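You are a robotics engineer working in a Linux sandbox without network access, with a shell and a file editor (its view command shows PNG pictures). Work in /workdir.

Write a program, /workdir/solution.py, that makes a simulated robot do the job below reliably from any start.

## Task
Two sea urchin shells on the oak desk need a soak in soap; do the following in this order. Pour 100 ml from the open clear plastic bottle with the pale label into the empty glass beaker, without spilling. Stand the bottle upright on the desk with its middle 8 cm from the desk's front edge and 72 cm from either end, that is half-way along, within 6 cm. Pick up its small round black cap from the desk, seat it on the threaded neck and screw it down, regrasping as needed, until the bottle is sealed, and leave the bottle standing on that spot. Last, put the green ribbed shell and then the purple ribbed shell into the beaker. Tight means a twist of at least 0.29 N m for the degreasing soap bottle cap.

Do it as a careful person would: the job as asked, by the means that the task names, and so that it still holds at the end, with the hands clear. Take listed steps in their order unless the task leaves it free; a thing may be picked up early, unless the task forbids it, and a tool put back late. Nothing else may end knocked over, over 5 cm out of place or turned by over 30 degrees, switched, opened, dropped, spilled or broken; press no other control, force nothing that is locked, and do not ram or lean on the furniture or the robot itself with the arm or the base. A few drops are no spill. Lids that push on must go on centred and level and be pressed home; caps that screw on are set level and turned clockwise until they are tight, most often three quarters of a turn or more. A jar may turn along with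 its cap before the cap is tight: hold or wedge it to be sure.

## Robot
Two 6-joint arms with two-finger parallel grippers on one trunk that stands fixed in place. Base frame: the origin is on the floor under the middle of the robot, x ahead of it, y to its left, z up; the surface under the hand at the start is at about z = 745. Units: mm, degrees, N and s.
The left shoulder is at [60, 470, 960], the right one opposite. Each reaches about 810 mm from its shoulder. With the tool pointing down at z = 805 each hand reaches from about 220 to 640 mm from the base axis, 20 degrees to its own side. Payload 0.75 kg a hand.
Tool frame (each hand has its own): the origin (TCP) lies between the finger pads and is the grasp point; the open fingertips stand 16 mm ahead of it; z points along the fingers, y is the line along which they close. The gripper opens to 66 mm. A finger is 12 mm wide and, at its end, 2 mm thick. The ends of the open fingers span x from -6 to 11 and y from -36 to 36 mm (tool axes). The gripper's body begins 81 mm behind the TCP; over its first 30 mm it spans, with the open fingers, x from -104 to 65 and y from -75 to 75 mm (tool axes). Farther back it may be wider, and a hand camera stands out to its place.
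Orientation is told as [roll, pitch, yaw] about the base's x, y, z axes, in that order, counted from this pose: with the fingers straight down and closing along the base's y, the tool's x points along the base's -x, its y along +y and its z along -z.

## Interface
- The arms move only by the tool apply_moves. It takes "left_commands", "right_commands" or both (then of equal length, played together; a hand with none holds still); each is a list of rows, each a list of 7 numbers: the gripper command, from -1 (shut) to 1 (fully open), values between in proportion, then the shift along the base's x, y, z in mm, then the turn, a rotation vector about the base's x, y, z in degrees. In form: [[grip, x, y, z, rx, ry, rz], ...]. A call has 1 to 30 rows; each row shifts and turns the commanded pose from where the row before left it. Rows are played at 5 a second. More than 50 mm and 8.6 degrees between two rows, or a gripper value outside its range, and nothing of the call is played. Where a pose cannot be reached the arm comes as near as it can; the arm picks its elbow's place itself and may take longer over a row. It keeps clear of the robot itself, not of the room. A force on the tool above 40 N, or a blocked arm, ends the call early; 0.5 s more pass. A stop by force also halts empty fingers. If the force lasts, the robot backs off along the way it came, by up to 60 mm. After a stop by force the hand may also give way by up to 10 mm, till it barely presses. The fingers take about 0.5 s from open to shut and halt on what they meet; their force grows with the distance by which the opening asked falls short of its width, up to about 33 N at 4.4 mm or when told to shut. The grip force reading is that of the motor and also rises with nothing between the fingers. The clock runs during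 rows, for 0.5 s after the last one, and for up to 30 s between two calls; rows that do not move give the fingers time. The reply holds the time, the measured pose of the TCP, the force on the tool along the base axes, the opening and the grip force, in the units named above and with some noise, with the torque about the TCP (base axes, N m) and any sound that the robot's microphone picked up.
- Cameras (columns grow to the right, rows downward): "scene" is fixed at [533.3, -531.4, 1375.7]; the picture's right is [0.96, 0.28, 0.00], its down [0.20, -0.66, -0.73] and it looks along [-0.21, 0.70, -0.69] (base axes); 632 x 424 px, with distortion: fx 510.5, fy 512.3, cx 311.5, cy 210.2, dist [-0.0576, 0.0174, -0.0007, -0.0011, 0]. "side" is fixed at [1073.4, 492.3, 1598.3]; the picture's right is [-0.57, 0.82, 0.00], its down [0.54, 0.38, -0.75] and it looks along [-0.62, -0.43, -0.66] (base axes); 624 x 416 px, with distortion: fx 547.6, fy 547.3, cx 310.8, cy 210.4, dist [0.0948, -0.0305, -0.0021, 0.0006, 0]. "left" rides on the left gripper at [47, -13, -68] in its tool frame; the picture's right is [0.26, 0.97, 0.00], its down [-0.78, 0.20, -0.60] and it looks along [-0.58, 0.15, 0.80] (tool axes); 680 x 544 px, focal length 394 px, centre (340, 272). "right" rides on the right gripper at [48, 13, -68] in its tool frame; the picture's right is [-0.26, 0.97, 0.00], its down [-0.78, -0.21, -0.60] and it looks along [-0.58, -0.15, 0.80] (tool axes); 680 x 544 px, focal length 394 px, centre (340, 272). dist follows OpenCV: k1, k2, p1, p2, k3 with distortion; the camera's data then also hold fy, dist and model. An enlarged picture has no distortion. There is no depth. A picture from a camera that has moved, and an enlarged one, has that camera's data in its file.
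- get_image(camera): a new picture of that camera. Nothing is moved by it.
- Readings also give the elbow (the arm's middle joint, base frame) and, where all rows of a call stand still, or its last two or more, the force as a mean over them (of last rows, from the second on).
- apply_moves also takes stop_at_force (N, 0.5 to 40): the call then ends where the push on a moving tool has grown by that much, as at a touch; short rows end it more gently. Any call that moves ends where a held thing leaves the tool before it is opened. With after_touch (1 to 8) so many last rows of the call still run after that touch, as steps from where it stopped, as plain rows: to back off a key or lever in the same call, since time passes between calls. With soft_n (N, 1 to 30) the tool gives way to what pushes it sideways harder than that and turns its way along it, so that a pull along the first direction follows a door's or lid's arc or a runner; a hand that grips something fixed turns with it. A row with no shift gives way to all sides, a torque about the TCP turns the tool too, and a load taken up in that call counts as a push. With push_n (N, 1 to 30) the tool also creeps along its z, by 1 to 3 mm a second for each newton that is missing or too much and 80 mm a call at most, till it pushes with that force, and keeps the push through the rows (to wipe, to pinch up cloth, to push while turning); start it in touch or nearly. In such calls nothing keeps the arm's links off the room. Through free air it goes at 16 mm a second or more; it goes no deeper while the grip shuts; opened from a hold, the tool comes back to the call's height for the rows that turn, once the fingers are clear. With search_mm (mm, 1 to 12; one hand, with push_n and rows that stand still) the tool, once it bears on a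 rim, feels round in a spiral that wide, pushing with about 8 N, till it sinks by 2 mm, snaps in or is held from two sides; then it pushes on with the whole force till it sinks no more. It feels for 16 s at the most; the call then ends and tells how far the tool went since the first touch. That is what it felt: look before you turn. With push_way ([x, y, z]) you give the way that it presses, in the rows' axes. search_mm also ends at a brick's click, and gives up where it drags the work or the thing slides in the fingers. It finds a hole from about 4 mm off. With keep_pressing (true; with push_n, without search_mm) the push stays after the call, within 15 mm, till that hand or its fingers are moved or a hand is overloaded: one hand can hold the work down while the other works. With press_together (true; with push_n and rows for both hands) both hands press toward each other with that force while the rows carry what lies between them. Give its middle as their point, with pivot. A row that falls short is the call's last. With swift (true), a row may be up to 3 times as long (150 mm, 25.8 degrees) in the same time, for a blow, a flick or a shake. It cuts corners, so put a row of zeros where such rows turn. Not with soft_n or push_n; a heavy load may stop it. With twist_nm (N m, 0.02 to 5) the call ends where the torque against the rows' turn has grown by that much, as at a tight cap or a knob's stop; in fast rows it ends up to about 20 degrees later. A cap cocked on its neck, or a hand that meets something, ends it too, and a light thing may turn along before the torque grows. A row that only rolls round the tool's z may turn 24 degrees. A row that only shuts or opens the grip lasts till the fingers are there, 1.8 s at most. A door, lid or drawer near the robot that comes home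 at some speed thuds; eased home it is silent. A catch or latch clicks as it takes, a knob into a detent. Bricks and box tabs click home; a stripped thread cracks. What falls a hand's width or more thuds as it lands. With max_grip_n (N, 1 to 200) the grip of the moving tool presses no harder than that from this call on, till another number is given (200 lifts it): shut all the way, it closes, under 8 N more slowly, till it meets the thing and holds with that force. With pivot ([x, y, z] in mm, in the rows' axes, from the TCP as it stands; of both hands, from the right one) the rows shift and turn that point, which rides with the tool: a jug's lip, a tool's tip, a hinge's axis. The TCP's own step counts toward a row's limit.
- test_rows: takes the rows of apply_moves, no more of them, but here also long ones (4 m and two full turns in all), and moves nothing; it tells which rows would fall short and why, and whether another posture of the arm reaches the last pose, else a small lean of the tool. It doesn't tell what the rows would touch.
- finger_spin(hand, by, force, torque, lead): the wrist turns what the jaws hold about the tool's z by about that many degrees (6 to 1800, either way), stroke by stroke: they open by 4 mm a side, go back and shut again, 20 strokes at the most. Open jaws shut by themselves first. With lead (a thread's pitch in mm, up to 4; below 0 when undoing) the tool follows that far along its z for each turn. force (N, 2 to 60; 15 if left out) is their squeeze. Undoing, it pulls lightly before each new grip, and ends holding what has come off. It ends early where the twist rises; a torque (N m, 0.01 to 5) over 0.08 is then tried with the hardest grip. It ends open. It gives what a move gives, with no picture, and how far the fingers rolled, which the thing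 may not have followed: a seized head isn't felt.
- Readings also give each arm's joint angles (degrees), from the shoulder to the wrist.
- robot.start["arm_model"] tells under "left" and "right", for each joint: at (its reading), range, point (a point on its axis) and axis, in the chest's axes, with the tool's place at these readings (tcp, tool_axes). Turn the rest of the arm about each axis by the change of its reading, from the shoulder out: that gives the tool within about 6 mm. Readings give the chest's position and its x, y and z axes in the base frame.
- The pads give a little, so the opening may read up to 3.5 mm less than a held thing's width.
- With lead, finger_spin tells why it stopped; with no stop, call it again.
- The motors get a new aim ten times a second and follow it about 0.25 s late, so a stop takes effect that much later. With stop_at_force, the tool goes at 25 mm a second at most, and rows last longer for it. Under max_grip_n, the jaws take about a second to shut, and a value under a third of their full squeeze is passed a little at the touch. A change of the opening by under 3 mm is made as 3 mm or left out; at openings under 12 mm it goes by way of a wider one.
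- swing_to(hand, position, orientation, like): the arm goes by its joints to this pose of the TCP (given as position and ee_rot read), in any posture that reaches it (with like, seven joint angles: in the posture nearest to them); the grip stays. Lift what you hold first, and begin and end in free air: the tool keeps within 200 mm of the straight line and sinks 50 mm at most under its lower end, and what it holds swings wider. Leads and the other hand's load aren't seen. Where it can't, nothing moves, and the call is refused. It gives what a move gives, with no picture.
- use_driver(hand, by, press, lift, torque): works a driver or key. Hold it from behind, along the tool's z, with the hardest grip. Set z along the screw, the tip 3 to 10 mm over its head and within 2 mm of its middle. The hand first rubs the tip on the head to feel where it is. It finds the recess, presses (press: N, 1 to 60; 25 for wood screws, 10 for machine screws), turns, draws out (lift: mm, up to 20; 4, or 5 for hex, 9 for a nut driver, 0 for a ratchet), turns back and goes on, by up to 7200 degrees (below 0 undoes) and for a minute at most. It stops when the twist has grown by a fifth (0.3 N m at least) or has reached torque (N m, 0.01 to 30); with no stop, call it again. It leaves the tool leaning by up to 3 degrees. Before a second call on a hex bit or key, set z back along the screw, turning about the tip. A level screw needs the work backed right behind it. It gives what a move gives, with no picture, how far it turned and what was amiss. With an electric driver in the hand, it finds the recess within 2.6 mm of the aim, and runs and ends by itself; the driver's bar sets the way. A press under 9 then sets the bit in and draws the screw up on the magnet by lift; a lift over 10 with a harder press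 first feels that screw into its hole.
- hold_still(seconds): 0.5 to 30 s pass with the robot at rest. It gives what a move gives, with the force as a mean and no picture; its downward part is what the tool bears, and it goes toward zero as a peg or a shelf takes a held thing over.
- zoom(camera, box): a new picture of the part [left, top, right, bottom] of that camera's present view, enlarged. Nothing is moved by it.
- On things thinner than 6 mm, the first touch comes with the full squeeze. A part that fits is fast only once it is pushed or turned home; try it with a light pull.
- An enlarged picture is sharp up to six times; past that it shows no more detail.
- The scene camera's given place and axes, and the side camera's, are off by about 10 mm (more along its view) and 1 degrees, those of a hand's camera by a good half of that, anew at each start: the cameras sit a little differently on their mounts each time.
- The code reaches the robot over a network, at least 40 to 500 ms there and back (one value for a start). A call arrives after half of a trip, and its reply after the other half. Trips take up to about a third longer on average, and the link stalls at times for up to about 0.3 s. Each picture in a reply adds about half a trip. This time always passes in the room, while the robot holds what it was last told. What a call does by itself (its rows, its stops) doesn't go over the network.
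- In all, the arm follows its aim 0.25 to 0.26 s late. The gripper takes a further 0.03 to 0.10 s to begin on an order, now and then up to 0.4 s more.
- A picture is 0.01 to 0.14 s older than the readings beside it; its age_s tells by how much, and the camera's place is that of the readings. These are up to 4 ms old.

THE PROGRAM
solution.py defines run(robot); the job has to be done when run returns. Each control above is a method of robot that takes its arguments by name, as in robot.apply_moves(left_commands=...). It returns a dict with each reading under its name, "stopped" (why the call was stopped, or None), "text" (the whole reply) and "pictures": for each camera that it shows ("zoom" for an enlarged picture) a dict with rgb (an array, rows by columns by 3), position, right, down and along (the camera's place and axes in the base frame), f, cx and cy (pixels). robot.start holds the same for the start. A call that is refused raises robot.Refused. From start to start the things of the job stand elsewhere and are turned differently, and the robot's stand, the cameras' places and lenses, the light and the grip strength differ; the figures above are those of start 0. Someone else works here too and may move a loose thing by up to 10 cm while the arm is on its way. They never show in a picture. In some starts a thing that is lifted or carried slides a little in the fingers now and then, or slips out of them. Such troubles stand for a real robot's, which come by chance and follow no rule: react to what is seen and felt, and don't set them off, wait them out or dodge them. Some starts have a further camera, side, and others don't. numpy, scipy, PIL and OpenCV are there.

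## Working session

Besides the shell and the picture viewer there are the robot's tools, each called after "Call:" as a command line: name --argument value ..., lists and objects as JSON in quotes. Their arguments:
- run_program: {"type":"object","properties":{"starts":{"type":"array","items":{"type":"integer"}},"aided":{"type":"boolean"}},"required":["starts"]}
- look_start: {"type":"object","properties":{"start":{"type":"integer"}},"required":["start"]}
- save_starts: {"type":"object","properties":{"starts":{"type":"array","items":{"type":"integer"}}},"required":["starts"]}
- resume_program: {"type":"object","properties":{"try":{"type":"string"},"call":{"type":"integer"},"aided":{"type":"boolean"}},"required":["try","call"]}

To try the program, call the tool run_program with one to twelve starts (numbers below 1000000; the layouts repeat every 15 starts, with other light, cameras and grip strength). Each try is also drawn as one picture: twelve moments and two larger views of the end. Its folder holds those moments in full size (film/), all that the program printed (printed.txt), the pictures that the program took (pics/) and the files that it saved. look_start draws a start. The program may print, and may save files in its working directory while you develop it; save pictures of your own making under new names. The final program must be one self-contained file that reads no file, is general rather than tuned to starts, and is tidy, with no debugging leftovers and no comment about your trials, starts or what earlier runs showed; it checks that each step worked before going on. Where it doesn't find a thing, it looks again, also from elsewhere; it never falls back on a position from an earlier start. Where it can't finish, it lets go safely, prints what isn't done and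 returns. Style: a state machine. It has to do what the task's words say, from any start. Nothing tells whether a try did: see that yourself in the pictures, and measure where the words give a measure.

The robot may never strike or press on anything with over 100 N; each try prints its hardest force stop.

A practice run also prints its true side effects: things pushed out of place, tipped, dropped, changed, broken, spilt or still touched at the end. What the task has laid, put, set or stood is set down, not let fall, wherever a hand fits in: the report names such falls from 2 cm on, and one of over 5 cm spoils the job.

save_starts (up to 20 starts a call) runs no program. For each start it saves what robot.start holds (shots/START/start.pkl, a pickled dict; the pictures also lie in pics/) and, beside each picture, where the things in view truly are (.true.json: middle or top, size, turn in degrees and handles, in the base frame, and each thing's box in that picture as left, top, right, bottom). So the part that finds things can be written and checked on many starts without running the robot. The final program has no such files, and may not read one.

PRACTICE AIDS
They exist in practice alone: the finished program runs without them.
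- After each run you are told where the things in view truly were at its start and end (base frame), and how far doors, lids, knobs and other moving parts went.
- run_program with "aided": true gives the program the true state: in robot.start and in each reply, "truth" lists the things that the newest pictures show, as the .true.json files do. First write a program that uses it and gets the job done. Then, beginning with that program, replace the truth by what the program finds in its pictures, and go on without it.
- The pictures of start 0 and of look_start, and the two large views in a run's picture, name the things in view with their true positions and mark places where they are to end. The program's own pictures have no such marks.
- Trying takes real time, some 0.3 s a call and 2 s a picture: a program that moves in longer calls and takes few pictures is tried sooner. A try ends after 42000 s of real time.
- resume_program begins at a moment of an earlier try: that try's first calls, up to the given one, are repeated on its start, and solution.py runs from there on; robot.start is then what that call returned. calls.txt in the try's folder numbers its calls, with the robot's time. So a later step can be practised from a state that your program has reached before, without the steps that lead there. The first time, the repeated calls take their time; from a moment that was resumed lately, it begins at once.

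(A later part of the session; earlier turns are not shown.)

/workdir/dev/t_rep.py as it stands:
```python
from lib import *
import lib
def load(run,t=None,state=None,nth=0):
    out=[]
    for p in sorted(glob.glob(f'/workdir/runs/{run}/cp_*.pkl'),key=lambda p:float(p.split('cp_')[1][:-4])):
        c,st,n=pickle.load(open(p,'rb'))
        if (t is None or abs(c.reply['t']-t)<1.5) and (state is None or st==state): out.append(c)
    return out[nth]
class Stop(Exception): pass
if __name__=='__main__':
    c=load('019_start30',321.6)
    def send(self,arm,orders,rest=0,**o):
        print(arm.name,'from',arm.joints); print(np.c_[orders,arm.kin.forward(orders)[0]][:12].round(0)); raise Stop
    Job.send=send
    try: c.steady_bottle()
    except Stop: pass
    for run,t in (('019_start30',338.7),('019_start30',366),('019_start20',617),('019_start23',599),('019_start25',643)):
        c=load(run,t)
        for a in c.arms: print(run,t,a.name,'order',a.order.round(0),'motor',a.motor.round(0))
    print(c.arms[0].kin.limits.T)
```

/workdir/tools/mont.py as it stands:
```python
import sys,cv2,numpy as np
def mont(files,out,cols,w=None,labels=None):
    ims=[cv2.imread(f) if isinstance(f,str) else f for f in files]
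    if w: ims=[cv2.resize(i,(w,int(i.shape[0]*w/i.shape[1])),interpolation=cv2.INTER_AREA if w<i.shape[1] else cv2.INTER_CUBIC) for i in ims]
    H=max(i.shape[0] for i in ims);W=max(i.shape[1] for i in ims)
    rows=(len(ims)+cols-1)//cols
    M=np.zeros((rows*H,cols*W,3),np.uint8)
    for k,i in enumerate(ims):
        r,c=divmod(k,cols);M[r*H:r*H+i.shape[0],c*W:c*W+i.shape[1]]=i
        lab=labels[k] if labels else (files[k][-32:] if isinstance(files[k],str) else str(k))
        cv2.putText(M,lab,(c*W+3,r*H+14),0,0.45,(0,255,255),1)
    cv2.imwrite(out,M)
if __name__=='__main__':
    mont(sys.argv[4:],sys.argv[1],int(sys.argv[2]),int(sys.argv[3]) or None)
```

```bash
cd /workdir; cat src/p90_job.py src/p70_crew.py
```

```text
# ---------------------------------------------------------------------------
# The job
# ---------------------------------------------------------------------------

SHELLS = ("green shell", "purple shell")
POURING, STANDING = "pour the soap", "stand the bottle on its spot"
CAPPING, SOAKING = "screw the cap down", "put the {} into the beaker"
SPOT_PLAY = (22.0, 38.0)    # the bottle may be stood so far off the spot, to be in reach
SPOT_LIMIT = 47.0           # found farther off than this, it is stood anew


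class Job(Handler):
    """The state machine. Each state is a method that gives the name of the next one, or
    raises a Setback; then the hands recover and the state is tried again."""

    # Where a state needs a thing in the hand: the state that fetches it.
    FETCHED_BY = {"aim_bottle": "take_bottle", "pour": "take_bottle",
                  "stand_bottle": "take_bottle", "seat_cap": "take_cap",
                  "pass_shell": "take_shell", "drop_shell": "take_shell"}
    MOST_VISITS = 12        # to any one state

    def __init__(self, robot):
        super().__init__(robot)
        self.to_do = [POURING, STANDING, CAPPING, *map(SOAKING.format, SHELLS)]
        self.shells = list(SHELLS)
        self.holds_tried = np.zeros(2 * len(POURING_HOLDS))
        self.holder = None      # the arm that steadies the bottle
        self.pouring = self.cap_way = self.capping = self.relay = None

    def run(self, state="survey"):
        visits, trouble = collections.Counter(), None
        while state != "done":
            visits[state] += 1
            if visits[state] > self.MOST_VISITS:
                self.give_up()
                break
            try:
                if trouble:
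                    state = self.recover(state, trouble)
                self.checkpoint(state)
                state, trouble = getattr(self, state)(), None
            except Setback as setback:
                print(f"Setback in {state}: {setback}")
                log(f"SETBACK in {state}: {setback}")
                trouble = setback
        print("Not done: " + "; ".join(self.to_do) if self.to_do else "The job is done.")

    @property
    def carrier(self):
        return next((arm for arm in self.arms if arm.hold), None)

    def tick_off(self, step):
        self.to_do = [other for other in self.to_do if other != step]

    @property
    def busy(self):
        return [arm for arm in self.arms if arm.hold or arm is self.holder]

    def recover(self, state, trouble):
        """Clears the empty hands away, lays down what has slid, finds what is missing, and
        gives the state to go on in."""
        missing = trouble.name if isinstance(trouble, Missing) else None
        if self.carrier and self.carrier.hold.name == missing:
            self.withdraw(self.carrier)
        self.end_pouring(rise=70.0 * (missing == "beaker"))
        for arm in self.arms:
            if arm not in self.busy:
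                self.withdraw(arm)
        if self.carrier and (isinstance(trouble, BadHold) or not self.carrier.hold.trusted
                             or state in self.FETCHED_BY.values()):
            self.put_back(self.carrier)
        if missing in SHELLS and state != "take_shell":
            return "check_shell"
        if missing and not self.search(missing, self.busy):
            raise Setback(f"the {missing} was not found")
        if self.carrier:
            return {"pour": "aim_bottle", "screw_cap": "seat_cap"}.get(state, state)
        if state == "screw_cap" and "cap" in self.world.places:
            return "take_cap"
        return self.FETCHED_BY.get(state, state)

    def end_pouring(self, rise=0.0):
        """Turns the bottle upright again, so much higher than it was, if it is tilted."""
        pouring = self.pouring
        if pouring and pouring.tilt:
            if self.carrier:
                pouring.beaker = pouring.beaker + rise * UP
                pouring.swing(0.0)
                self.carrier.hold.stripes = None        # the soap stands lower now
            pouring.tilt = 0.0

    def give_up(self):
        """Sets down what is held and clears the hands."""
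        with contextlib.suppress(Setback):
            self.end_pouring()
            if self.carrier:
                self.put_back(self.carrier)
        for arm in sorted(self.arms, key=lambda arm: arm is self.holder):
            with contextlib.suppress(Setback):
                self.withdraw(arm)

    def survey(self):
        """Calibrates the arms, and finds the things and the desk."""
        self.calibrate()
        self.find_things()
        self.find_desk()
        for name in SHAPES:
            if name not in self.world.places and not self.search(name):
                raise Setback(f"the {name} was not found")
        return "take_bottle"

    def feet(self):
        """Places for the bottle, on or near the asked spot, each with the cost of the work
        that is left to do round it."""
        spot = np.r_[self.world.desk.spot[:2], self.world.top]
        for foot in np.vstack([spot, *(spot + circle(radius, 8) for radius in SPOT_PLAY)]):
            world = self.world.imagined("bottle", foot)
            cost = (level_distance(foot, spot) / 14.0) ** 2
            if CAPPING in self.to_do:
                cost += least_cost(cap_ways(world, foot))
            for name in self.shells:
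                cost += min(least_cost(best_grasp(world, arm, name, world.places[name])
                                       for arm in self.arms), 200.0)
            yield foot, cost

    def standing(self, arm, hold, feet):
        """The best way to stand the bottle, held like this, on one of feet."""
        return min((grasp_at(self.world, arm, hold, foot, cost) for foot, cost in feet),
                   key=lambda way: way.cost)

    def take_bottle(self):
        world, ways, feet = self.world, [], list(self.feet())
        foot, to_pour = world.places["bottle"], POURING in self.to_do
        for k, (arm, hold) in enumerate(itertools.product(self.arms, POURING_HOLDS)):
            cost = 25.0 * self.holds_tried[k] + self.standing(arm, hold, feet).cost
            if to_pour:
                cost += least_cost(pour_ways(world, arm, hold, foot))
            ways.append(grasp_at(world, arm, hold, foot, cost))
        way = cheapest(ways, "take the bottle")
        if to_pour:
            self.locate("beaker", way.arm)
        self.pick_up(way)
        self.holds_tried += [other is way for other in ways]
        self.ring("lifted", way.arm)
        return "aim_bottle" if to_pour else "stand_bottle"

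    def aim_bottle(self):
        arm = self.carrier
        for way in pour_ways(self.world, arm, arm.hold, arm.pose[0]):
            self.pouring = Pouring(self, arm, way, self.pouring)
            if self.pouring.watchable():
                self.pouring.aim()
                return "pour"
        raise BadHold("there is no way to pour")

    def pour(self):
        pouring = self.pouring
        pouring.fill()
        self.tick_off(POURING)
        print(f"Poured {pouring.content:.0f} ml.")
        self.end_pouring()
        self.keep("gend", pouring.picture()); log("end read", pouring.gauge.read(self.kept["gend"])); self.kept["bk"] = pouring.beaker; self.ring("poured", self.carrier)
        self.park(pouring.watcher)
        return "stand_bottle"

    def stand_bottle(self):
        arm = self.carrier
        self.check_hold(arm)
        way = cheapest([self.standing(arm, arm.hold, self.feet())], "stand the bottle", BadHold)
        self.set_down(arm, way.foot, way.azimuth)
        self.park(arm)
        return "steady_bottle" if CAPPING in self.to_do else "inspect"

    def steady_bottle(self):
        """One hand takes hold of the standing bottle, after the other has measured its place."""
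        places = self.world.places
        ways = [way for way in cap_ways(self.world, places["bottle"]) if np.isfinite(way.cost)]
        if not ways or level_distance(places["bottle"], self.world.desk.spot) > SPOT_LIMIT:
            return "take_bottle"
        self.cap_way = way = cheapest(ways, "cap the bottle")
        log("cap way", way.cost, way.steadying.arm.name, way.steadying.azimuth, way.hold.axis, way.hold.bend, way.stroke[[0, -1]])
        holder = way.steadying.arm
        self.locate("bottle", self.other(holder))
        seen = places["bottle"]
        self.park(self.other(holder))
        self.grasp(way.steadying)
        log("holder less capper", places["bottle"] - seen, way.steadying.hold.point(holder.pose) - seen)
        if level_distance(places["bottle"], seen) < 7.0:
            places["bottle"] = np.r_[seen[:2], places["bottle"][2]]
        self.holder = holder
        self.tick_off(STANDING)
        return "take_cap"

    def take_cap(self):
        capper = self.other(self.holder)
        way = grasp_at(self.world, capper, self.cap_way.hold, self.world.places["cap"],
                       crowd=self.world.crowd(capper))
        if not np.isfinite(way.cost):
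            return "free_bottle"
        self.pick_up(way)
        return "seat_cap"

    def seat_cap(self):
        capping = Capping(self, self.carrier, self.cap_way.stroke)
        capping.seat()
        self.capping = capping
        return "screw_cap"

    def screw_cap(self):
        self.capping.screw()
        self.tick_off(CAPPING)
        self.shapes["bottle"] = CAPPED_BOTTLE
        return "free_bottle"

    def free_bottle(self):
        for arm in (self.other(self.holder), self.holder):
            self.withdraw(arm)
        self.holder = None
        return "steady_bottle" if CAPPING in self.to_do else "take_shell"

    def take_shell(self):
        if self.shells[0] not in self.world.places:
            return "check_shell"
        way = cheapest(shell_ways(self.world, self.shells[0]), f"take the {self.shells[0]}")
        arm, self.relay = way.grasp.arm, way.relay
        log("shell way", self.shells[0], arm.name, way.cost, way.grasp.hold.axis, way.relay and way.relay.foot)
        self.park(self.other(arm))
        if self.relay is None:
            self.locate("beaker", arm)
        self.pick_up(way.grasp)
        return "drop_shell" if self.relay is None else "pass_shell"

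    def pass_shell(self):
        """Lays the shell down within the other hand's reach."""
        self.set_down(self.carrier, self.relay.foot, self.relay.azimuth)
        return "take_shell"

    def drop_shell(self):
        """Lowers the shell into the beaker as far as the fingers fit, and lets it go."""
        arm, places = self.carrier, self.world.places
        hold, opening = arm.hold, arm.width + RELEASE_PLAY
        drop = cheapest(drops(self.world, arm, hold), "reach the beaker", BadHold)
        place = places["beaker"] + release_place(hold, drop.axes, opening)
        self.go(arm, arm.kin.inverse(place + HOVER * UP, drop.axes, drop.bend), within=2.0)
        self.check_hold(arm)
        view = self.look(arm)
        hold.foot = hold.foot + self.shift_in_hand(arm, view)
        places["beaker"] = self.confirm("beaker", [view])
        place = places["beaker"] + release_place(hold, drop.axes, opening)
        self.ease(arm, place + 18.0 * UP, drop.axes)
        self.confirm("beaker", [self.look(arm)])
        self.ease(arm, place, drop.axes)
        self.check_hold(arm)
        arm.hold = None
        self.set_grip(arm, opening)
        self.glide(arm, place + HOVER * UP, speed=8.0)
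        self.set_grip(arm, FULL_OPENING)
        return "check_shell"

    def check_shell(self):
        """Looks for the shell in the beaker and, if it is not there, on the desk."""
        name, beaker = self.shells[0], self.world.places["beaker"]
        for arm in sorted(self.arms, key=lambda arm: level_distance(arm.pose[0], beaker)):
            view = self.look_at(arm, beaker + 70.0 * UP, *CLOSE_SIGHTS, ("beaker",))
            if view and shows_afloat(view, name, beaker):
                self.keep("after" + name[0], view)
                self.world.places.pop(name, None)
                self.tick_off(SOAKING.format(self.shells.pop(0)))
                return "take_shell" if self.shells else "inspect"
            self.park(arm)
        if not self.search(name):
            raise Setback(f"the {name} was not found")
        return "take_shell"

    def inspect(self):
        """Checks that the capped bottle is still on its spot, and clears the hands."""
        places = self.world.places
        arms = sorted(self.arms, key=lambda arm: level_distance(arm.pose[0], places["bottle"]))
        self.park(arms[1])
        self.locate("bottle", arms[0])
        self.park(arms[0])
        if level_distance(places["bottle"], self.world.desk.spot) > SPOT_LIMIT:
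            self.to_do = [STANDING]
            return "take_bottle"
        self.tick_off(STANDING)
        return "done"


def run(robot):
    Job(robot).run()


# ---------------------------------------------------------------------------
# Moving among the things, and keeping track of them
# ---------------------------------------------------------------------------

# The left hand's survey poses (x, y, z, azimuth, dip); the right hand's are their mirror.
SURVEY = [(330, 300, 1090, -30, 105), (330, 120, 1080, 20, 100), (450, 180, 1000, 100, 95),
          (350, 420, 1100, 45, 80), (300, 200, 1000, 0, 60), (330, 30, 980, -30, 80),
          (380, 260, 990, -85, 55), (400, 100, 1040, -90, 95), (470, 170, 1000, -170, 90),
          (420, 250, 980, -20, 100)]
# From how far (mm) and how steeply (degrees) things are looked at.
CLOSE_SIGHTS = (170.0, 220.0, 280.0, 350.0, 430.0), (42.0, 55.0, 70.0, 85.0)
RIM_SIGHTS = (220.0, 280.0, 350.0, 430.0, 520.0, 600.0), (35.0, 45.0, 55.0, 70.0, 85.0)
SLANT_SIGHTS = (220.0, 280.0, 350.0, 430.0, 520.0), (26.0, 35.0, 45.0, 52.0)
FAR_SIGHTS = (330.0, 390.0, 450.0), (55.0, 70.0, 85.0)
WORK_AREA = np.array([(215.0, -460.0), (760.0, 500.0)])


def around(place, reach):
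    return place[:2] - reach, place[:2] + reach


class Crew(Rig):
    """Both arms with their knowledge of the desk."""

    def __init__(self, robot):
        super().__init__(robot)
        self.world = World(self.arms)
        self.calibration = Calibration(self.arms)
        self.shapes = dict(SHAPES)

    def go(self, arm, joints, within=None):
        """Takes the arm to this posture through free air."""
        path = self.world.route(arm, joints)
        if path is None:
            raise Setback(f"the {arm.name} arm has no free way")
        self.follow(arm, path, rest=3)
        if within:
            self.settle(arm, joints, within)

    def park(self, arm):
        if joint_distance(arm.joints, arm.home) > 5.0:
            self.go(arm, arm.home)

    def glide(self, arm, place, axes=None, speed=12.0, rest=2):
        """Moves the tool straight to a pose, with no regard to what it may touch."""
        poses = [arm.pose, (place, arm.pose[1] if axes is None else axes)]
        path = arm.kin.straight(poses, np.sign(arm.joints[4]))
        if np.isnan(path).any():
            raise Setback(f"the {arm.name} arm cannot reach that far")
        self.follow(arm, path, speed, rest)

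    def look_at(self, arm, target, distances, elevations, ignore=(), unlike=(), crowd=None):
        """A picture of target from a near vantage, away from those of the views in unlike."""
        joints, eyes = self.world.vantages(arm, target, distances, elevations, ignore, crowd)
        cost = (joint_distance(joints, arm.joints) + 0.5 * np.linalg.norm(eyes - target, axis=1)
                + 400.0 * (0.8 - unit(eyes - target)[:, 2]).clip(0.0)
                + 3.0 * (BENT_ELBOW - joints[:, 2]).clip(0.0))
        for view in unlike:
            likeness = unit(eyes - target) @ unit(view.origin - target)
            cost += np.interp(likeness, (0.6, 0.95, 1.0), (0.0, 100.0, 400.0))
        for choice in joints[np.argsort(cost)[:4]]:
            path = self.world.route(arm, choice)
            if path is not None:
                self.follow(arm, path, rest=4)
                arm.learn()
                return self.look(arm)
        return None

    def nearest_first(self, place):
        return sorted(self.arms, key=lambda arm: level_distance(arm.kin.shoulder, place))

    def calibrate(self):
        for arm in self.arms:
            self.park(arm)
        for arm in self.arms:
            for x, y, z, azimuth, dip in SURVEY:
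                joints = arm.kin.inverse(np.array([x, arm.side * y, z], float),
                                         tool_axes(arm.side * azimuth, dip))
                self.follow(arm, [joints], speed=35.0, rest=4)
                arm.learn()
                self.calibration.add(self.look(arm))
            self.follow(arm, [arm.home], speed=35.0)
        self.calibration.solve()

    def spot(self, name, views, foot_z, area=WORK_AREA, free=LEVEL):
        """Where the views show the thing standing at this height, or None."""
        shape, best, found = self.shapes[name], 0.0, None
        for rough, score in scan(shape, views, *area, foot_z + shape.height):
            centre, fit, seen = refine(shape, views, rough, free=free)
            log("spot", name, len(views), centre, "%.2f %.2f %.1f" % (score, fit, seen))
            if (fit > (shape.least_fit if seen > 1.5 else shape.sure_fit) and seen > 0.7
                    and score * fit > best and self.world.plausible(name, centre)):
                best, found = score * fit, centre - shape.height * UP
        return found

    def find_things(self):
        """Looks for all things in the survey's pictures, and notes the desk's height."""
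        world = self.world
        for name in SHAPES:
            foot = self.spot(name, self.calibration.views, world.top, free=np.eye(3))
            if foot is not None:
                world.places[name] = foot
                world.top = np.median([foot[2] for foot in world.places.values()])
        if not world.places:
            raise Setback("none of the things was found")

    def search(self, name, busy=()):
        """Looks for the thing from higher up: round its last place, then all over the desk."""
        world, views = self.world, []
        last = world.places.get(name)
        tour = [] if last is None else [(last, around(last, 160.0))] * 3
        tour += [(world.desk.point(along, depth), WORK_AREA) for depth in (200.0, 110.0, 280.0)
                 for along in (40.0, -120.0, 200.0, -280.0)]
        for target, area in tour:
            for arm in self.nearest_first(target):
                view = None if arm in busy else self.look_at(arm, target, *FAR_SIGHTS, (name,),
                                                             views[-2:])
                if view:
                    views.append(view)
                    self.park(arm)
                    for some in (views[-1:], views[-3:]):
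                        foot = self.spot(name, some, world.top, area)
                        if foot is not None:
                            world.places[name] = foot
                            return True
                    break
        return False

    def measure(self, name, foot, arm, sights=CLOSE_SIGHTS, crowd=None):
        """Where this arm's camera sees the thing that should be at foot (None if it does
        not), and the last picture that it took."""
        shape, views, found = self.shapes[name], [], None
        centre = foot + shape.height * UP
        while found is None and len(views) < 3:
            view = self.look_at(arm, centre, *sights, (name,), views, crowd)
            if view is None:
                raise Setback(f"the {arm.name} hand gets no sight of the {name}")
            if np.linalg.norm(view.origin - centre) > 250.0:
                close = self.zoom(view, centre + circle(shape.radius + 30.0, 8))
                found = self.spot(name, [close], foot[2], around(foot, 15.0))
                if found is not None:
                    return found, close
            views.append(view)
            found = self.spot(name, [view], foot[2], around(foot, 130.0))
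            if found is None and len(views) > 1:
                found = self.spot(name, views, foot[2], around(foot, 130.0))
        return found, views[-1]

    def locate(self, name, arm):
        """Notes the thing's place as this arm's camera sees it, and gives the picture."""
        noted = self.world.places[name]
        foot, view = self.measure(name, noted, arm)
        if foot is None:
            raise Missing(name)
        self.world.places[name] = foot
        if level_distance(foot, noted) > 20.0:
            raise Setback(f"the {name} has been moved")
        return view

    def find_desk(self):
        """Finds the front edge, then looks along it until an end of it is clear."""
        things = np.array(list(self.world.places.values()))
        views = list(self.calibration.views)
        point, inward = front_edge(views, things, self.world.top)
        self.world.desk = Desk(point + SPOT_DEPTH * inward, inward)
        along = np.cross(UP, inward)
        point = point + along * ((things.mean(axis=0) - point) @ along)
        for out in (750.0, -750.0, 880.0, -880.0, 620.0, -620.0):
            target = point + out * along
            arm = self.nearest_first(target)[0]
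            view = self.look_at(arm, target, (430, 520, 610, 700), (42, 50, 60, 75))
            if view:
                views.append(view)
                self.park(arm)
                middle, sure = edge_middle(views, point, inward)
                log("desk", out, middle + SPOT_DEPTH * inward, sure)
                if sure:
                    self.world.desk.spot = middle + SPOT_DEPTH * inward
                    return
        raise Setback("the ends of the desk were not found")
```

```bash
cd /workdir; ls runs/030_start68/pics | grep png | tr '\n' ' ' | cut -c1-3000; echo; sed -n 158,180p runs/030_start68/calls.txt | cut -c1-160; cat dev/t_views.py; sed -n 150,166p runs/030_start70/calls.txt | cut -c1-160
```

```text
000_left.png 000_right.png 000_scene.png 000_side.png 006_left.png 009_left.png 011_left.png 014_left.png 016_left.png 019_left.png 022_left.png 024_left.png 027_left.png 030_left.png 034_right.png 036_right.png 039_right.png 041_right.png 044_right.png 046_right.png 049_right.png 051_right.png 054_right.png 057_right.png 061_left.png 066_left.png 069_left.png 075_left.png 079_left.png 086_left.png 088_left.png 089_left.png 093_left.png 095_left.png 097_left.png 099_left.png 102_left.png 104_left.png 106_left.png 109_left.png 112_right.png 113_zoom.png 115_right.png 116_zoom.png 124_left.png 125_right.png 126_zoom.png 132_right.png 134_zoom.png 136_zoom.png 138_zoom.png 140_zoom.png 143_zoom.png 145_zoom.png 147_zoom.png 149_zoom.png 151_zoom.png 153_zoom.png 155_zoom.png 157_zoom.png 159_zoom.png 162_zoom.png 164_zoom.png 166_zoom.png 168_zoom.png 170_zoom.png 172_zoom.png 174_zoom.png 177_zoom.png 179_zoom.png 181_zoom.png 183_zoom.png 185_zoom.png 188_zoom.png 189_left.png 193_left.png 196_left.png 198_left.png 225_left.png 228_left.png 231_left.png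 239_left.png 241_left.png 242_left.png 244_left.png 247_left.png 249_left.png 268_left.png 273_right.png 279_right.png 283_right.png 292_left.png 295_left.png 299_left.png 306_left.png 309_left.png 313_left.png 319_left.png 328_left.png 336_left.png 337_left.png 340_left.png 389_left.png 407_left.png 409_left.png 412_left.png 416_left.png 424_left.png 434_left.png 439_left.png 446_left.png 449_left.png 452_left.png 455_left.png 461_left.png 463_left.png 471_left.png 475_left.png 485_left.png 488_left.png 490_left.png 

158 253.2 s hold_still
159 253.3 s zoom
160 259.6 s apply_moves
161 259.7 s zoom
162 259.9 s get_image
163 266.7 s apply_moves
164 267.7 s apply_moves
165 268.8 s hold_still
166 268.9 s get_image
167 279.1 s apply_moves
168 279.4 s get_image
169 281.7 s apply_moves
170 281.8 s get_image
171 285.2 s apply_moves
172 288.4 s apply_moves
173 291.1 s apply_moves
174 292.7 s apply_moves
175 294.3 s apply_moves
176 295.8 s apply_moves
177 297.2 s apply_moves
178 298.6 s apply_moves
179 300.0 s apply_moves
180 301.4 s apply_moves
from t_rep import *
import json
def views_of(run,nums=None):
    c=load(run,nth=1); out={}
    for arm in c.arms:
        a0=load(run,nth=0).arms[c.arms.index(arm)]
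        j=json.load(open(f'/workdir/runs/{run}/pics/000_{arm.name}.json')); p0,A0=arm.kin.forward(a0.motor)
        R=A0.T@np.column_stack([j['right'],j['down'],j['along']]); o=A0.T@(j['position']-p0)
        for f in sorted(glob.glob(f'/workdir/runs/{run}/pics/*_{arm.name}.json')):
            n=int(os.path.basename(f).split('_')[0])
            if nums is not None and n not in nums: continue
            j=json.load(open(f)); j['rgb']=cv2.imread(f[:-4]+'png')[...,::-1]
            A=Rotation.from_matrix(np.column_stack([j['right'],j['down'],j['along']])@R.T).as_matrix(); p=j['position']-A@o
            for b in (1.,-1.):
                q=arm.kin.inverse(p,A,b)
                if not np.isnan(q).any(): break
            else: continue
            arm.motor,arm.width=q,66.; out[n]=View(j,arm)
    return c,dict(sorted(out.items()))
if __name__=='__main__':
    c,V=views_of('024_start68',(582,586,591,617,652,660,698,701,703,721))
    for n,v in V.items():
        name='green shell' if n<650 else 'purple shell'; s=lib.SHAPES[name]
        r=scan(s,[v],*WORK_AREA,757.)[0]; o=[]
        for play in (0,3,4.5,6):
            s.play=play; ce,fit,seen=refine(s,[v],r[0]); o.append('%s %.2f'%(ce[:2].round(1),fit))
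        print(n,'%.2f'%r[1],*o)
150 236.5 s zoom
151 238.3 s hold_still
152 238.3 s zoom
153 244.5 s apply_moves
154 244.6 s zoom
155 244.8 s get_image
156 251.2 s apply_moves
157 252.3 s hold_still
158 252.4 s get_image
159 258.6 s apply_moves
160 258.7 s get_image
161 261.1 s apply_moves
162 263.3 s apply_moves
163 265.5 s apply_moves
164 267.7 s apply_moves
165 269.3 s apply_moves
166 270.7 s apply_moves
```

```bash
cd /workdir; ls runs/030_start70/pics | grep 'left.png' | tr '\n' ' '; echo; ls runs/030_start63/pics | grep 't.png' | tr '\n' ' '; R=runs/030_start68/pics; python tools/mont.py view/m.png 3 500 $R/193_left.png $R/196_left.png $R/198_left.png $R/241_left.png $R/247_left.png $R/249_left.png
```

```text
000_left.png 006_left.png 009_left.png 011_left.png 014_left.png 016_left.png 019_left.png 022_left.png 024_left.png 027_left.png 030_left.png 061_left.png 066_left.png 069_left.png 076_left.png 080_left.png 085_left.png 087_left.png 088_left.png 091_left.png 094_left.png 096_left.png 098_left.png 100_left.png 103_left.png 105_left.png 108_left.png 119_left.png 181_left.png 185_left.png 187_left.png 216_left.png 239_left.png 245_left.png 247_left.png 251_left.png 253_left.png 254_left.png 256_left.png 258_left.png 275_left.png 302_left.png 304_left.png 307_left.png 314_left.png 318_left.png 321_left.png 330_left.png 331_left.png 334_left.png 372_left.png 390_left.png 393_left.png 396_left.png 398_left.png 407_left.png 412_left.png 423_left.png 426_left.png 429_left.png 431_left.png 438_left.png 442_left.png 446_left.png 449_left.png 451_left.png 453_left.png 460_left.png 464_left.png 474_left.png 477_left.png 
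000_left.png 000_right.png 006_left.png 009_left.png 011_left.png 014_left.png 016_left.png 019_left.png 022_left.png 024_left.png 027_left.png 030_left.png 034_right.png 036_right.png 039_right.png 041_right.png 044_right.png 046_right.png 049_right.png 051_right.png 054_right.png 057_right.png 061_left.png 066_left.png 069_left.png 077_left.png 080_left.png 092_left.png 094_left.png 095_left.png 098_left.png 101_left.png 103_left.png 105_left.png 109_left.png 112_right.png 115_right.png 119_right.png 125_right.png 129_right.png 133_right.png 138_right.png 143_right.png 146_right.png 151_right.png 155_right.png 159_right.png 162_right.png 166_right.png 169_right.png 174_left.png 177_left.png 179_right.png 183_right.png 188_right.png 192_right.png 195_right.png 200_right.png 205_left.png 206_left.png 209_right.png 212_right.png 216_left.png 217_right.png 227_right.png 283_left.png 290_left.png 292_left.png 294_left.png 320_left.png 323_left.png 331_left.png 335_left.png 338_left.png 339_left.png 341_left.png 343_left.png 345_left.png 347_left.png 363_left.png 367_right.png 375_right.png 380_right.png 387_left.png 389_left.png 394_left.png 400_left.png 404_left.png 406_left.png 410_left.png 415_left.png 423_left.png 424_left.png 427_left.png 466_left.png 484_left.png 486_left.png 489_left.png 494_left.png 498_left.png 505_left.png 508_left.png 515_left.png 518_left.png 520_left.png 523_left.png 526_left.png 534_left.png 545_left.png 548_left.png 555_left.png 558_left.png 560_left.png 
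```

View /workdir/view/m.png

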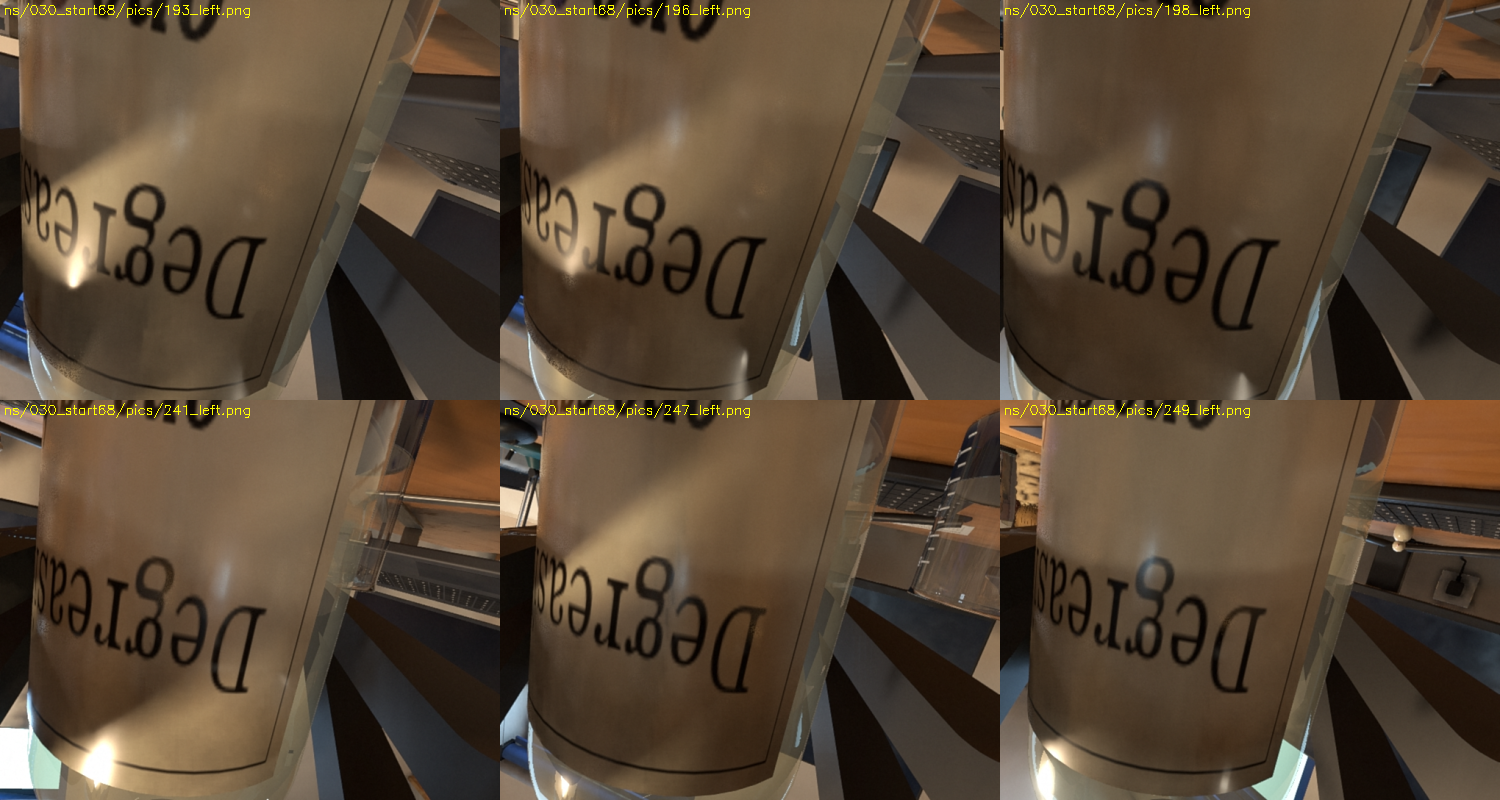

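```bash
cd /workdir; R=runs/030_start70/pics; S=runs/030_start63/pics; python tools/mont.py view/m.png 3 500 $R/181_left.png $R/185_left.png $R/187_left.png $S/290_left.png $S/292_left.png $S/294_left.png; cat src/p40_rig.py src/p60_world.py
```

```text
# ---------------------------------------------------------------------------
# Moving and looking
# ---------------------------------------------------------------------------

LEAST_BEND = 9.0            # of the wrist, for rows to steer it
BENT_ELBOW = 65.0           # with a straighter arm, friction reads as a large force


class Rig:
    """The robot's controls in terms of true joint angles and true camera poses."""

    def __init__(self, robot):
        self.robot = robot
        self.arms = [Arm(name, robot.start) for name in ("left", "right")]
        self.reply = robot.start

    def other(self, arm):
        return self.arms[1 - self.arms.index(arm)]

    def call(self, control, **arguments):
        try:
            self.reply = getattr(self.robot, control)(**arguments)
        except self.robot.Refused as refusal:
            raise Setback(f"{control} was refused: {refusal}") from None
        for arm in self.arms:
            arm.read(self.reply)
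        return self.reply

    def send(self, arm, orders, rest=0, **options):
        """Plays orders, then rest rows at the last one. The friction of an outstretched arm
        can read as a force that stops it; then it goes on from there, a few times at most."""
        orders, stops = np.vstack([orders, np.tile(orders[-1], (rest, 1))]), 0
        while len(orders):
            part, orders = np.split(arm.playable(orders), [30])
            self.call("apply_moves", **{arm.name + "_commands": arm.rows(part)}, **options)
            arm.order = part[-1]
            why = self.reply["stopped"] or (arm.astray and "it did not follow its orders")
            if why:
                log("STOP", why[:60], arm.order, arm.motor)
                self.anchor(arm)
                stops += 1
                if "left the tool" in why and arm.hold:
                    raise Missing(arm.hold.name, "has slipped out of the fingers")
                if "force" not in why or arm.joints[2] > BENT_ELBOW or stops > 5:
                    raise Setback(f"the {arm.name} arm was stopped: {why}")
                orders = np.vstack([part[joint_distance(part, arm.order).argmin():], orders])

    def feel_down(self, arm):
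        """Presses down lightly and feels round until what the hand holds sinks."""
        self.call("apply_moves", **{arm.name + "_commands": arm.rows([arm.order] * 4)},
                  push_n=10.0, search_mm=6.0, push_way=[0, 0, -1])
        log(self.reply["stopped"], self.reply["text"].splitlines()[-1])
        self.anchor(arm)

    def anchor(self, arm):
        """Gives the arm a known order where it is, after the robot has changed its order."""
        arm.resync()
        with contextlib.suppress(Setback):
            self.swing(arm, arm.order)

    def swing(self, arm, order):
        """Takes the arm by its joints to this order, which must be near."""
        place, axes = arm.kin.forward(order)
        orientation = Rotation.from_matrix(axes @ TOOL_DOWN.T).as_euler("xyz", degrees=True)
        self.call("swing_to", hand=arm.name, position=place.tolist(),
                  orientation=orientation.tolist(), like=arm.kin.to_reading(order))
        arm.order = order
        if self.reply["stopped"]:
            arm.resync()
            raise Setback(f"the {arm.name} arm was stopped: {self.reply['stopped']}")

    def follow(self, arm, path, speed=30.0, rest=1):
        """Moves through the joint angles of path, at up to speed mm a row. Rows cannot
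        steer a wrist that is nearly straight, so there the arm goes by short swings."""
        path = np.vstack([arm.joints, path])
        fine = np.vstack([np.linspace(a, b, 8, endpoint=False) for a, b in zip(path, path[1:])]
                         + [path[-1:]])
        places, axes = arm.kin.forward(fine)
        travel = np.linalg.norm(np.diff(places, axis=0), axis=1)
        turn = np.maximum(np.abs(np.diff(fine, axis=0)).max(axis=1), to_turned(axes))
        along = np.r_[0.0, np.cumsum(np.maximum(travel, 4.5 * turn) + 1e-6)]
        count = int(np.ceil(along[-1] / speed + 1.0))
        pace = np.minimum(np.minimum(np.arange(count) + 1, count - np.arange(count)), 2)
        stations = np.cumsum(pace) / pace.sum() * along[-1]
        orders = arm.orders_along(resampled(fine, along, stations))
        straight = np.abs(np.r_[arm.order[4], orders[:, 4]]) < LEAST_BEND - 2.0
        straight = straight[:-1] | straight[1:]
        for part in np.split(np.arange(count), np.flatnonzero(np.diff(straight)) + 1):
            if straight[part[0]]:
                for piece in np.array_split(part, len(part) // 4 + 1):
                    self.swing(arm, orders[piece[-1]])
            else:
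                self.send(arm, orders[part], rest if part[-1] == count - 1 else 0)

    def settle(self, arm, joints, within=0.8):
        """Corrects the arm, in free air, until its tool is within so many mm of the aim."""
        place, axes = arm.kin.forward(joints)
        for _ in range(6):
            arm.learn()
            now_place, now_axes = arm.pose
            if (np.linalg.norm(now_place - place) < within
                    and np.linalg.norm(to_rotvec(now_axes @ axes.T)) < 0.6 * within):
                return
            self.send(arm, arm.orders_along([joints]), rest=3)

    def pause(self, seconds):
        self.call("hold_still", seconds=seconds)

    def set_grip(self, arm, opening, force=200.0):
        """Opens the fingers to so many mm; 0 shuts them on what they meet."""
        arm.grip = float(np.clip(opening / 33.0 - 1.0, -1.0, 1.0))
        self.send(arm, arm.order[None], rest=6 if opening == 0 else 3, max_grip_n=force)

    def look(self, arm):
        return View(self.robot.get_image(camera=arm.name)["pictures"][arm.name], arm)

    def zoom(self, view, points):
        """An enlarged picture of these points, from the hand camera that took view."""
        pixels = view.project(points)
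        size = view.rgb.shape[1::-1]
        half = np.maximum(np.ptp(pixels, axis=0) / 2.0 + 4.0, np.array(size) / 12.0)
        middle = (pixels.min(axis=0) + pixels.max(axis=0)) / 2.0
        box = np.clip([middle - half, middle + half], 0, size)
        if np.any(box[1] - box[0] < 30.0):
            return view
        reply = self.robot.zoom(camera=view.arm.name, box=box.astype(int).ravel().tolist())
        return View(reply["pictures"]["zoom"], view.arm)



# ---------------------------------------------------------------------------
# Keeping clear
# ---------------------------------------------------------------------------

# Balls (x, y, z, radius) that cover one open finger and the rest of the hand, tool axes.
FINGER_BALLS = np.array([(3, 35, 12, 5), (1, 38, 0, 9), (7, 42, -17, 10), (-7, 42, -17, 10),
                         (10, 46, -35, 11), (-13, 46, -35, 11), (14, 49, -54, 13),
                         (-17, 49, -54, 13), (8, 49, -70, 14), (-9, 49, -70, 14)], float)
HAND_BALLS = np.array([(-2, y, -93, 26) for y in (-54, -27, 0, 27, 54)]
                      + [(-5, 0, -125, 35), (-7, 0, -160, 35), (0, 0, -200, 42),
                         (-85, 0, -113, 31), (-50, 0, -120, 20)], float)
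# Upright cylinders (radius, height) that cover each thing.
SOLIDS = {"bottle": [(30, 115), (24, 132), (17, 162)], "beaker": [(39, 95)], "cap": [(17, 16)],
          "green shell": [(21, 24)], "purple shell": [(22, 25)]}
PLATE = np.array([(-230, -595, 785), (190, 595, 835)], float)   # the arms stand on it
# How high office things are, by depth behind the front edge: papers, then keyboards.
CLUTTER = (250.0, 290.0), (4.0, 18.0)
WORK_DEPTH = 490.0          # tall ones stand farther back than this
LEAST_ELBOW = 37.0
UNREACHABLE = -1000.0


@dataclass
class Desk:
    spot: np.ndarray        # where the bottle is to stand
    inward: np.ndarray

    def depth(self, points):
        """How far these points lie behind the front edge."""
        return (points - self.spot) @ self.inward + SPOT_DEPTH

    def point(self, along, depth):
        """The points so far to the left of the desk's middle and behind its front edge."""
        return (self.spot + np.multiply.outer(along, np.cross(UP, self.inward))
                + np.multiply.outer(depth - SPOT_DEPTH, self.inward))


class World:
    """Where things stand, and which poses and paths keep clear of them."""

    def __init__(self, arms):
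        self.arms = arms
        self.top = DESK_HEIGHT
        self.desk = None
        self.places = {}    # the middle of the foot of each thing that stands on the desk
        self.random = np.random.default_rng(0)

    def leeway(self, name, feet):
        """The gap between the thing, if it stood at each of feet, and the nearest other."""
        gaps = [level_distance(feet, foot) - SOLIDS[name][0][0] - SOLIDS[other][0][0]
                for other, foot in self.places.items() if other != name]
        return np.min([np.full(feet.shape[:-1], np.inf), *gaps], axis=0)

    def plausible(self, name, place):
        """Whether the thing can be there: on the desk, and not inside another thing."""
        return ((self.desk is None or 0.0 < self.desk.depth(place) < WORK_DEPTH - 100.0)
                and self.leeway(name, place) > -15.0)

    def fits(self, name, foot):
        """Whether the thing stands at foot already, or has room to be stood there."""
        return np.array_equal(self.places.get(name), foot) or self.leeway(name, foot) > 12.0

    def free_spots(self, name):
        """Bare places near the desk's front for a thing; those nearest to both arms first."""
        feet = self.desk.point(*grid(np.arange(-340.0, 121.0, 30.0), np.arange(70.0, 201.0, 30.0)))
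        feet[:, 2] = self.top
        leeway = self.leeway(name, feet)
        reach = np.max([level_distance(feet, arm.kin.shoulder) for arm in self.arms], axis=0)
        order = np.argsort(reach + 2.0 * (80.0 - leeway).clip(0.0))
        return feet[order[leeway[order] > 30.0]]

    def imagined(self, name, foot):
        """The world as it would be with the thing standing at foot."""
        world = copy.copy(self)
        world.places = {**self.places, name: foot}
        return world

    @staticmethod
    def balls(arm, joints, opening=None, load=None):
        """Centres and radii of balls over the arm, and how many of them, at the head of
        the list, belong to its fingers and their load."""
        finger = FINGER_BALLS + [0, (arm.width if opening is None else opening) / 2 - 33, 0, 0]
        load = arm.load if load is None else load
        camera = np.r_[arm.camera + [4.0, 0.0, -9.0], 18.0]
        local = np.vstack([finger, finger * [1, -1, 1, 1], load, HAND_BALLS, camera])
        place, axes, elbow, wrist = (part[..., None, :] for part in arm.kin.chain(joints))
        share = np.linspace(0.0, 0.85, 6)[:, None]
        centres = np.concatenate([place + local[:, :3] @ flipped(axes[..., 0, :]),
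                                  elbow + share * (wrist - elbow),
                                  elbow + 0.6 * share * (arm.kin.shoulder - elbow)], axis=-2)
        return centres, np.r_[local[:, 3], [38.0] * 6, [45.0] * 6], 2 * len(finger) + len(load)

    def gaps(self, centres, radii, ignore=(), crowd=None):
        """How far each ball is from the nearest thing, or ball of the crowd."""
        gap = np.linalg.norm(centres - centres.clip(*PLATE), axis=-1)
        for name, foot in self.places.items():
            if name not in ignore:
                apart = level_distance(centres, foot)
                for radius, height in SOLIDS[name]:
                    out, up = apart - radius, centres[..., 2] - foot[2] - height
                    gap = np.minimum(gap, np.hypot(out.clip(0), up.clip(0)))
        if crowd is not None:
            points = np.nan_to_num(centres).reshape(-1, 3)
            sizes = np.broadcast_to(crowd[1], crowd[0].shape[:-1]).ravel()
            apart = [(cdist(batch, crowd[0].reshape(-1, 3)) - sizes).min(axis=1)
                     for batch in np.array_split(points, len(points) // 2000 + 1)]
            gap = np.minimum(gap, np.concatenate(apart).reshape(gap.shape))
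        return gap - radii

    def crowd(self, arm):
        """The balls of the other arm as it stands."""
        other = self.arms[1 - self.arms.index(arm)]
        return self.balls(other, other.joints)

    def room(self, arm, joints, opening=None, load=None, ignore=(), low=False, crowd=None):
        """The least clearance of the arm in each of these postures. With low, the fingers
        and their load may come down to the desk."""
        lowest, highest = arm.kin.limits.T + arm.zero
        fits = np.all((joints > lowest + 3.0) & (joints < highest - 3.0), axis=-1)
        fits &= (joints[..., 2] > LEAST_ELBOW) & (np.abs(joints[..., 0]) < 110.0)
        if load is None and arm.hold and arm.hold.name == "bottle":
            fits &= (arm.kin.forward(joints)[1] @ arm.hold.axis)[..., 2] > 0.8     # upright enough
        centres, radii, tips = self.balls(arm, joints[fits], opening, load)
        depth = self.desk.depth(centres) + radii if self.desk else CLUTTER[0][1]
        floor = centres[..., 2] - radii - self.top - np.interp(depth, *CLUTTER)
        if low:
            floor[..., :tips] = np.inf
        gap = np.minimum(self.gaps(centres, radii, ignore, crowd),
                         np.minimum(2.0 * floor, WORK_DEPTH - depth))   # heights are known best
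        room = np.full(fits.shape, UNREACHABLE)
        room[fits] = gap.min(axis=-1)
        return room

    def route(self, arm, goal):
        """Postures that lead the arm to goal through free air, or None."""
        crowd = self.crowd(arm)
        ends = np.array([arm.joints, goal])
        room = self.room(arm, ends, crowd=crowd)
        if room[1] < 0.0:
            return None
        places, axes = arm.kin.forward(ends[:, None])
        lifted = arm.kin.inverse(places + np.outer([30.0, 80.0, 150.0, 240.0], UP), axes,
                                 np.sign(ends[:, 4:5]))
        raised = ends[:, None] - np.outer([5.0, 12.0, 24.0], [0, 1, 0, 0, 0, 0])
        near = np.vstack([*raised, *lifted, arm.home])
        near = near[~np.isnan(near).any(axis=1)]
        for margin, count in ((25.0, 80), (25.0, 160), (14.0, 160), (7.0, 160)):
            margin = min(margin, room.min() - 3.0)
            one, other = self.random.choice(near, (2, count))
            strewn = (one + self.random.random((count, 1)) * (other - one)
                      + self.random.normal(0.0, 1.0, (count, 6)) * [20, 15, 20, 15, 25, 15])
            nodes = np.vstack([near, strewn])
            nodes = np.vstack([ends, nodes[self.room(arm, nodes, crowd=crowd) > margin]])
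            path = shortest_chain(
                nodes, lambda line: self.room(arm, line, crowd=crowd).min() > margin)
            if path is not None:
                return path
        return None

    def vantages(self, arm, target, distances, elevations, ignore=(), crowd=None, breadth=15.0):
        """Free postures from which the arm's camera has a clear sight of target, and the
        camera's place in each. Elevation is the angle by which the sight slopes down."""
        crowd = self.crowd(arm) if crowd is None else crowd
        azimuth, elevation, distance, spin, bend = grid(
            np.arange(-180, 180, 15), elevations, distances, np.arange(-150, 151, 30), (1, -1))
        sight = tool_axes(azimuth, elevation, spin)
        aside = np.cross(unit(BEST_SIGHT - arm.camera), UP)
        axes = sight @ from_rotvec(unit(aside) * np.degrees(np.arcsin(np.linalg.norm(aside))))
        eyes = target - distance[:, None] * sight[..., 2]
        joints = arm.kin.inverse(eyes - axes @ arm.camera, axes, bend)
        keep = ((joints[:, 2] > LEAST_ELBOW + 8.0) & (np.abs(joints[:, 3]) < 100.0)
                & (np.abs(joints[:, 4]) > 12.0) & (eyes[:, 0] > PLATE[1, 0]))
        joints, eyes = joints[keep], eyes[keep]
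        keep = self.room(arm, joints, crowd=crowd) > 30.0
        joints, eyes = joints[keep], eyes[keep]
        short = np.linspace(35.0, np.linalg.norm(target - eyes, axis=1), 14).T     # of the target
        line = target + short[..., None] * unit(eyes - target)[:, None]
        radii = breadth * (1.0 - short / short[:, -1:])
        keep = self.gaps(line, radii, ignore, crowd).min(axis=-1) > 0.0
        return joints[keep], eyes[keep]


def shortest_chain(nodes, is_free):
    """The postures that lead from the first node to the second along free lines, or None."""
    lengths = joint_distance(nodes[:, None], nodes) + 5.0
    for _ in range(300):
        total, before = dijkstra(lengths, indices=1, return_predecessors=True)
        if np.isinf(total[0]):
            break
        chain = [0]
        while chain[-1] != 1:
            chain.append(before[chain[-1]])
        for a, b in zip(chain, chain[1:]):
            if not is_free(np.linspace(nodes[a], nodes[b], int(lengths[a, b] / 1.5) + 2)[1:]):
                lengths[a, b] = lengths[b, a] = np.inf
                break
        else:
            return nodes[chain[1:]]
    return None
```

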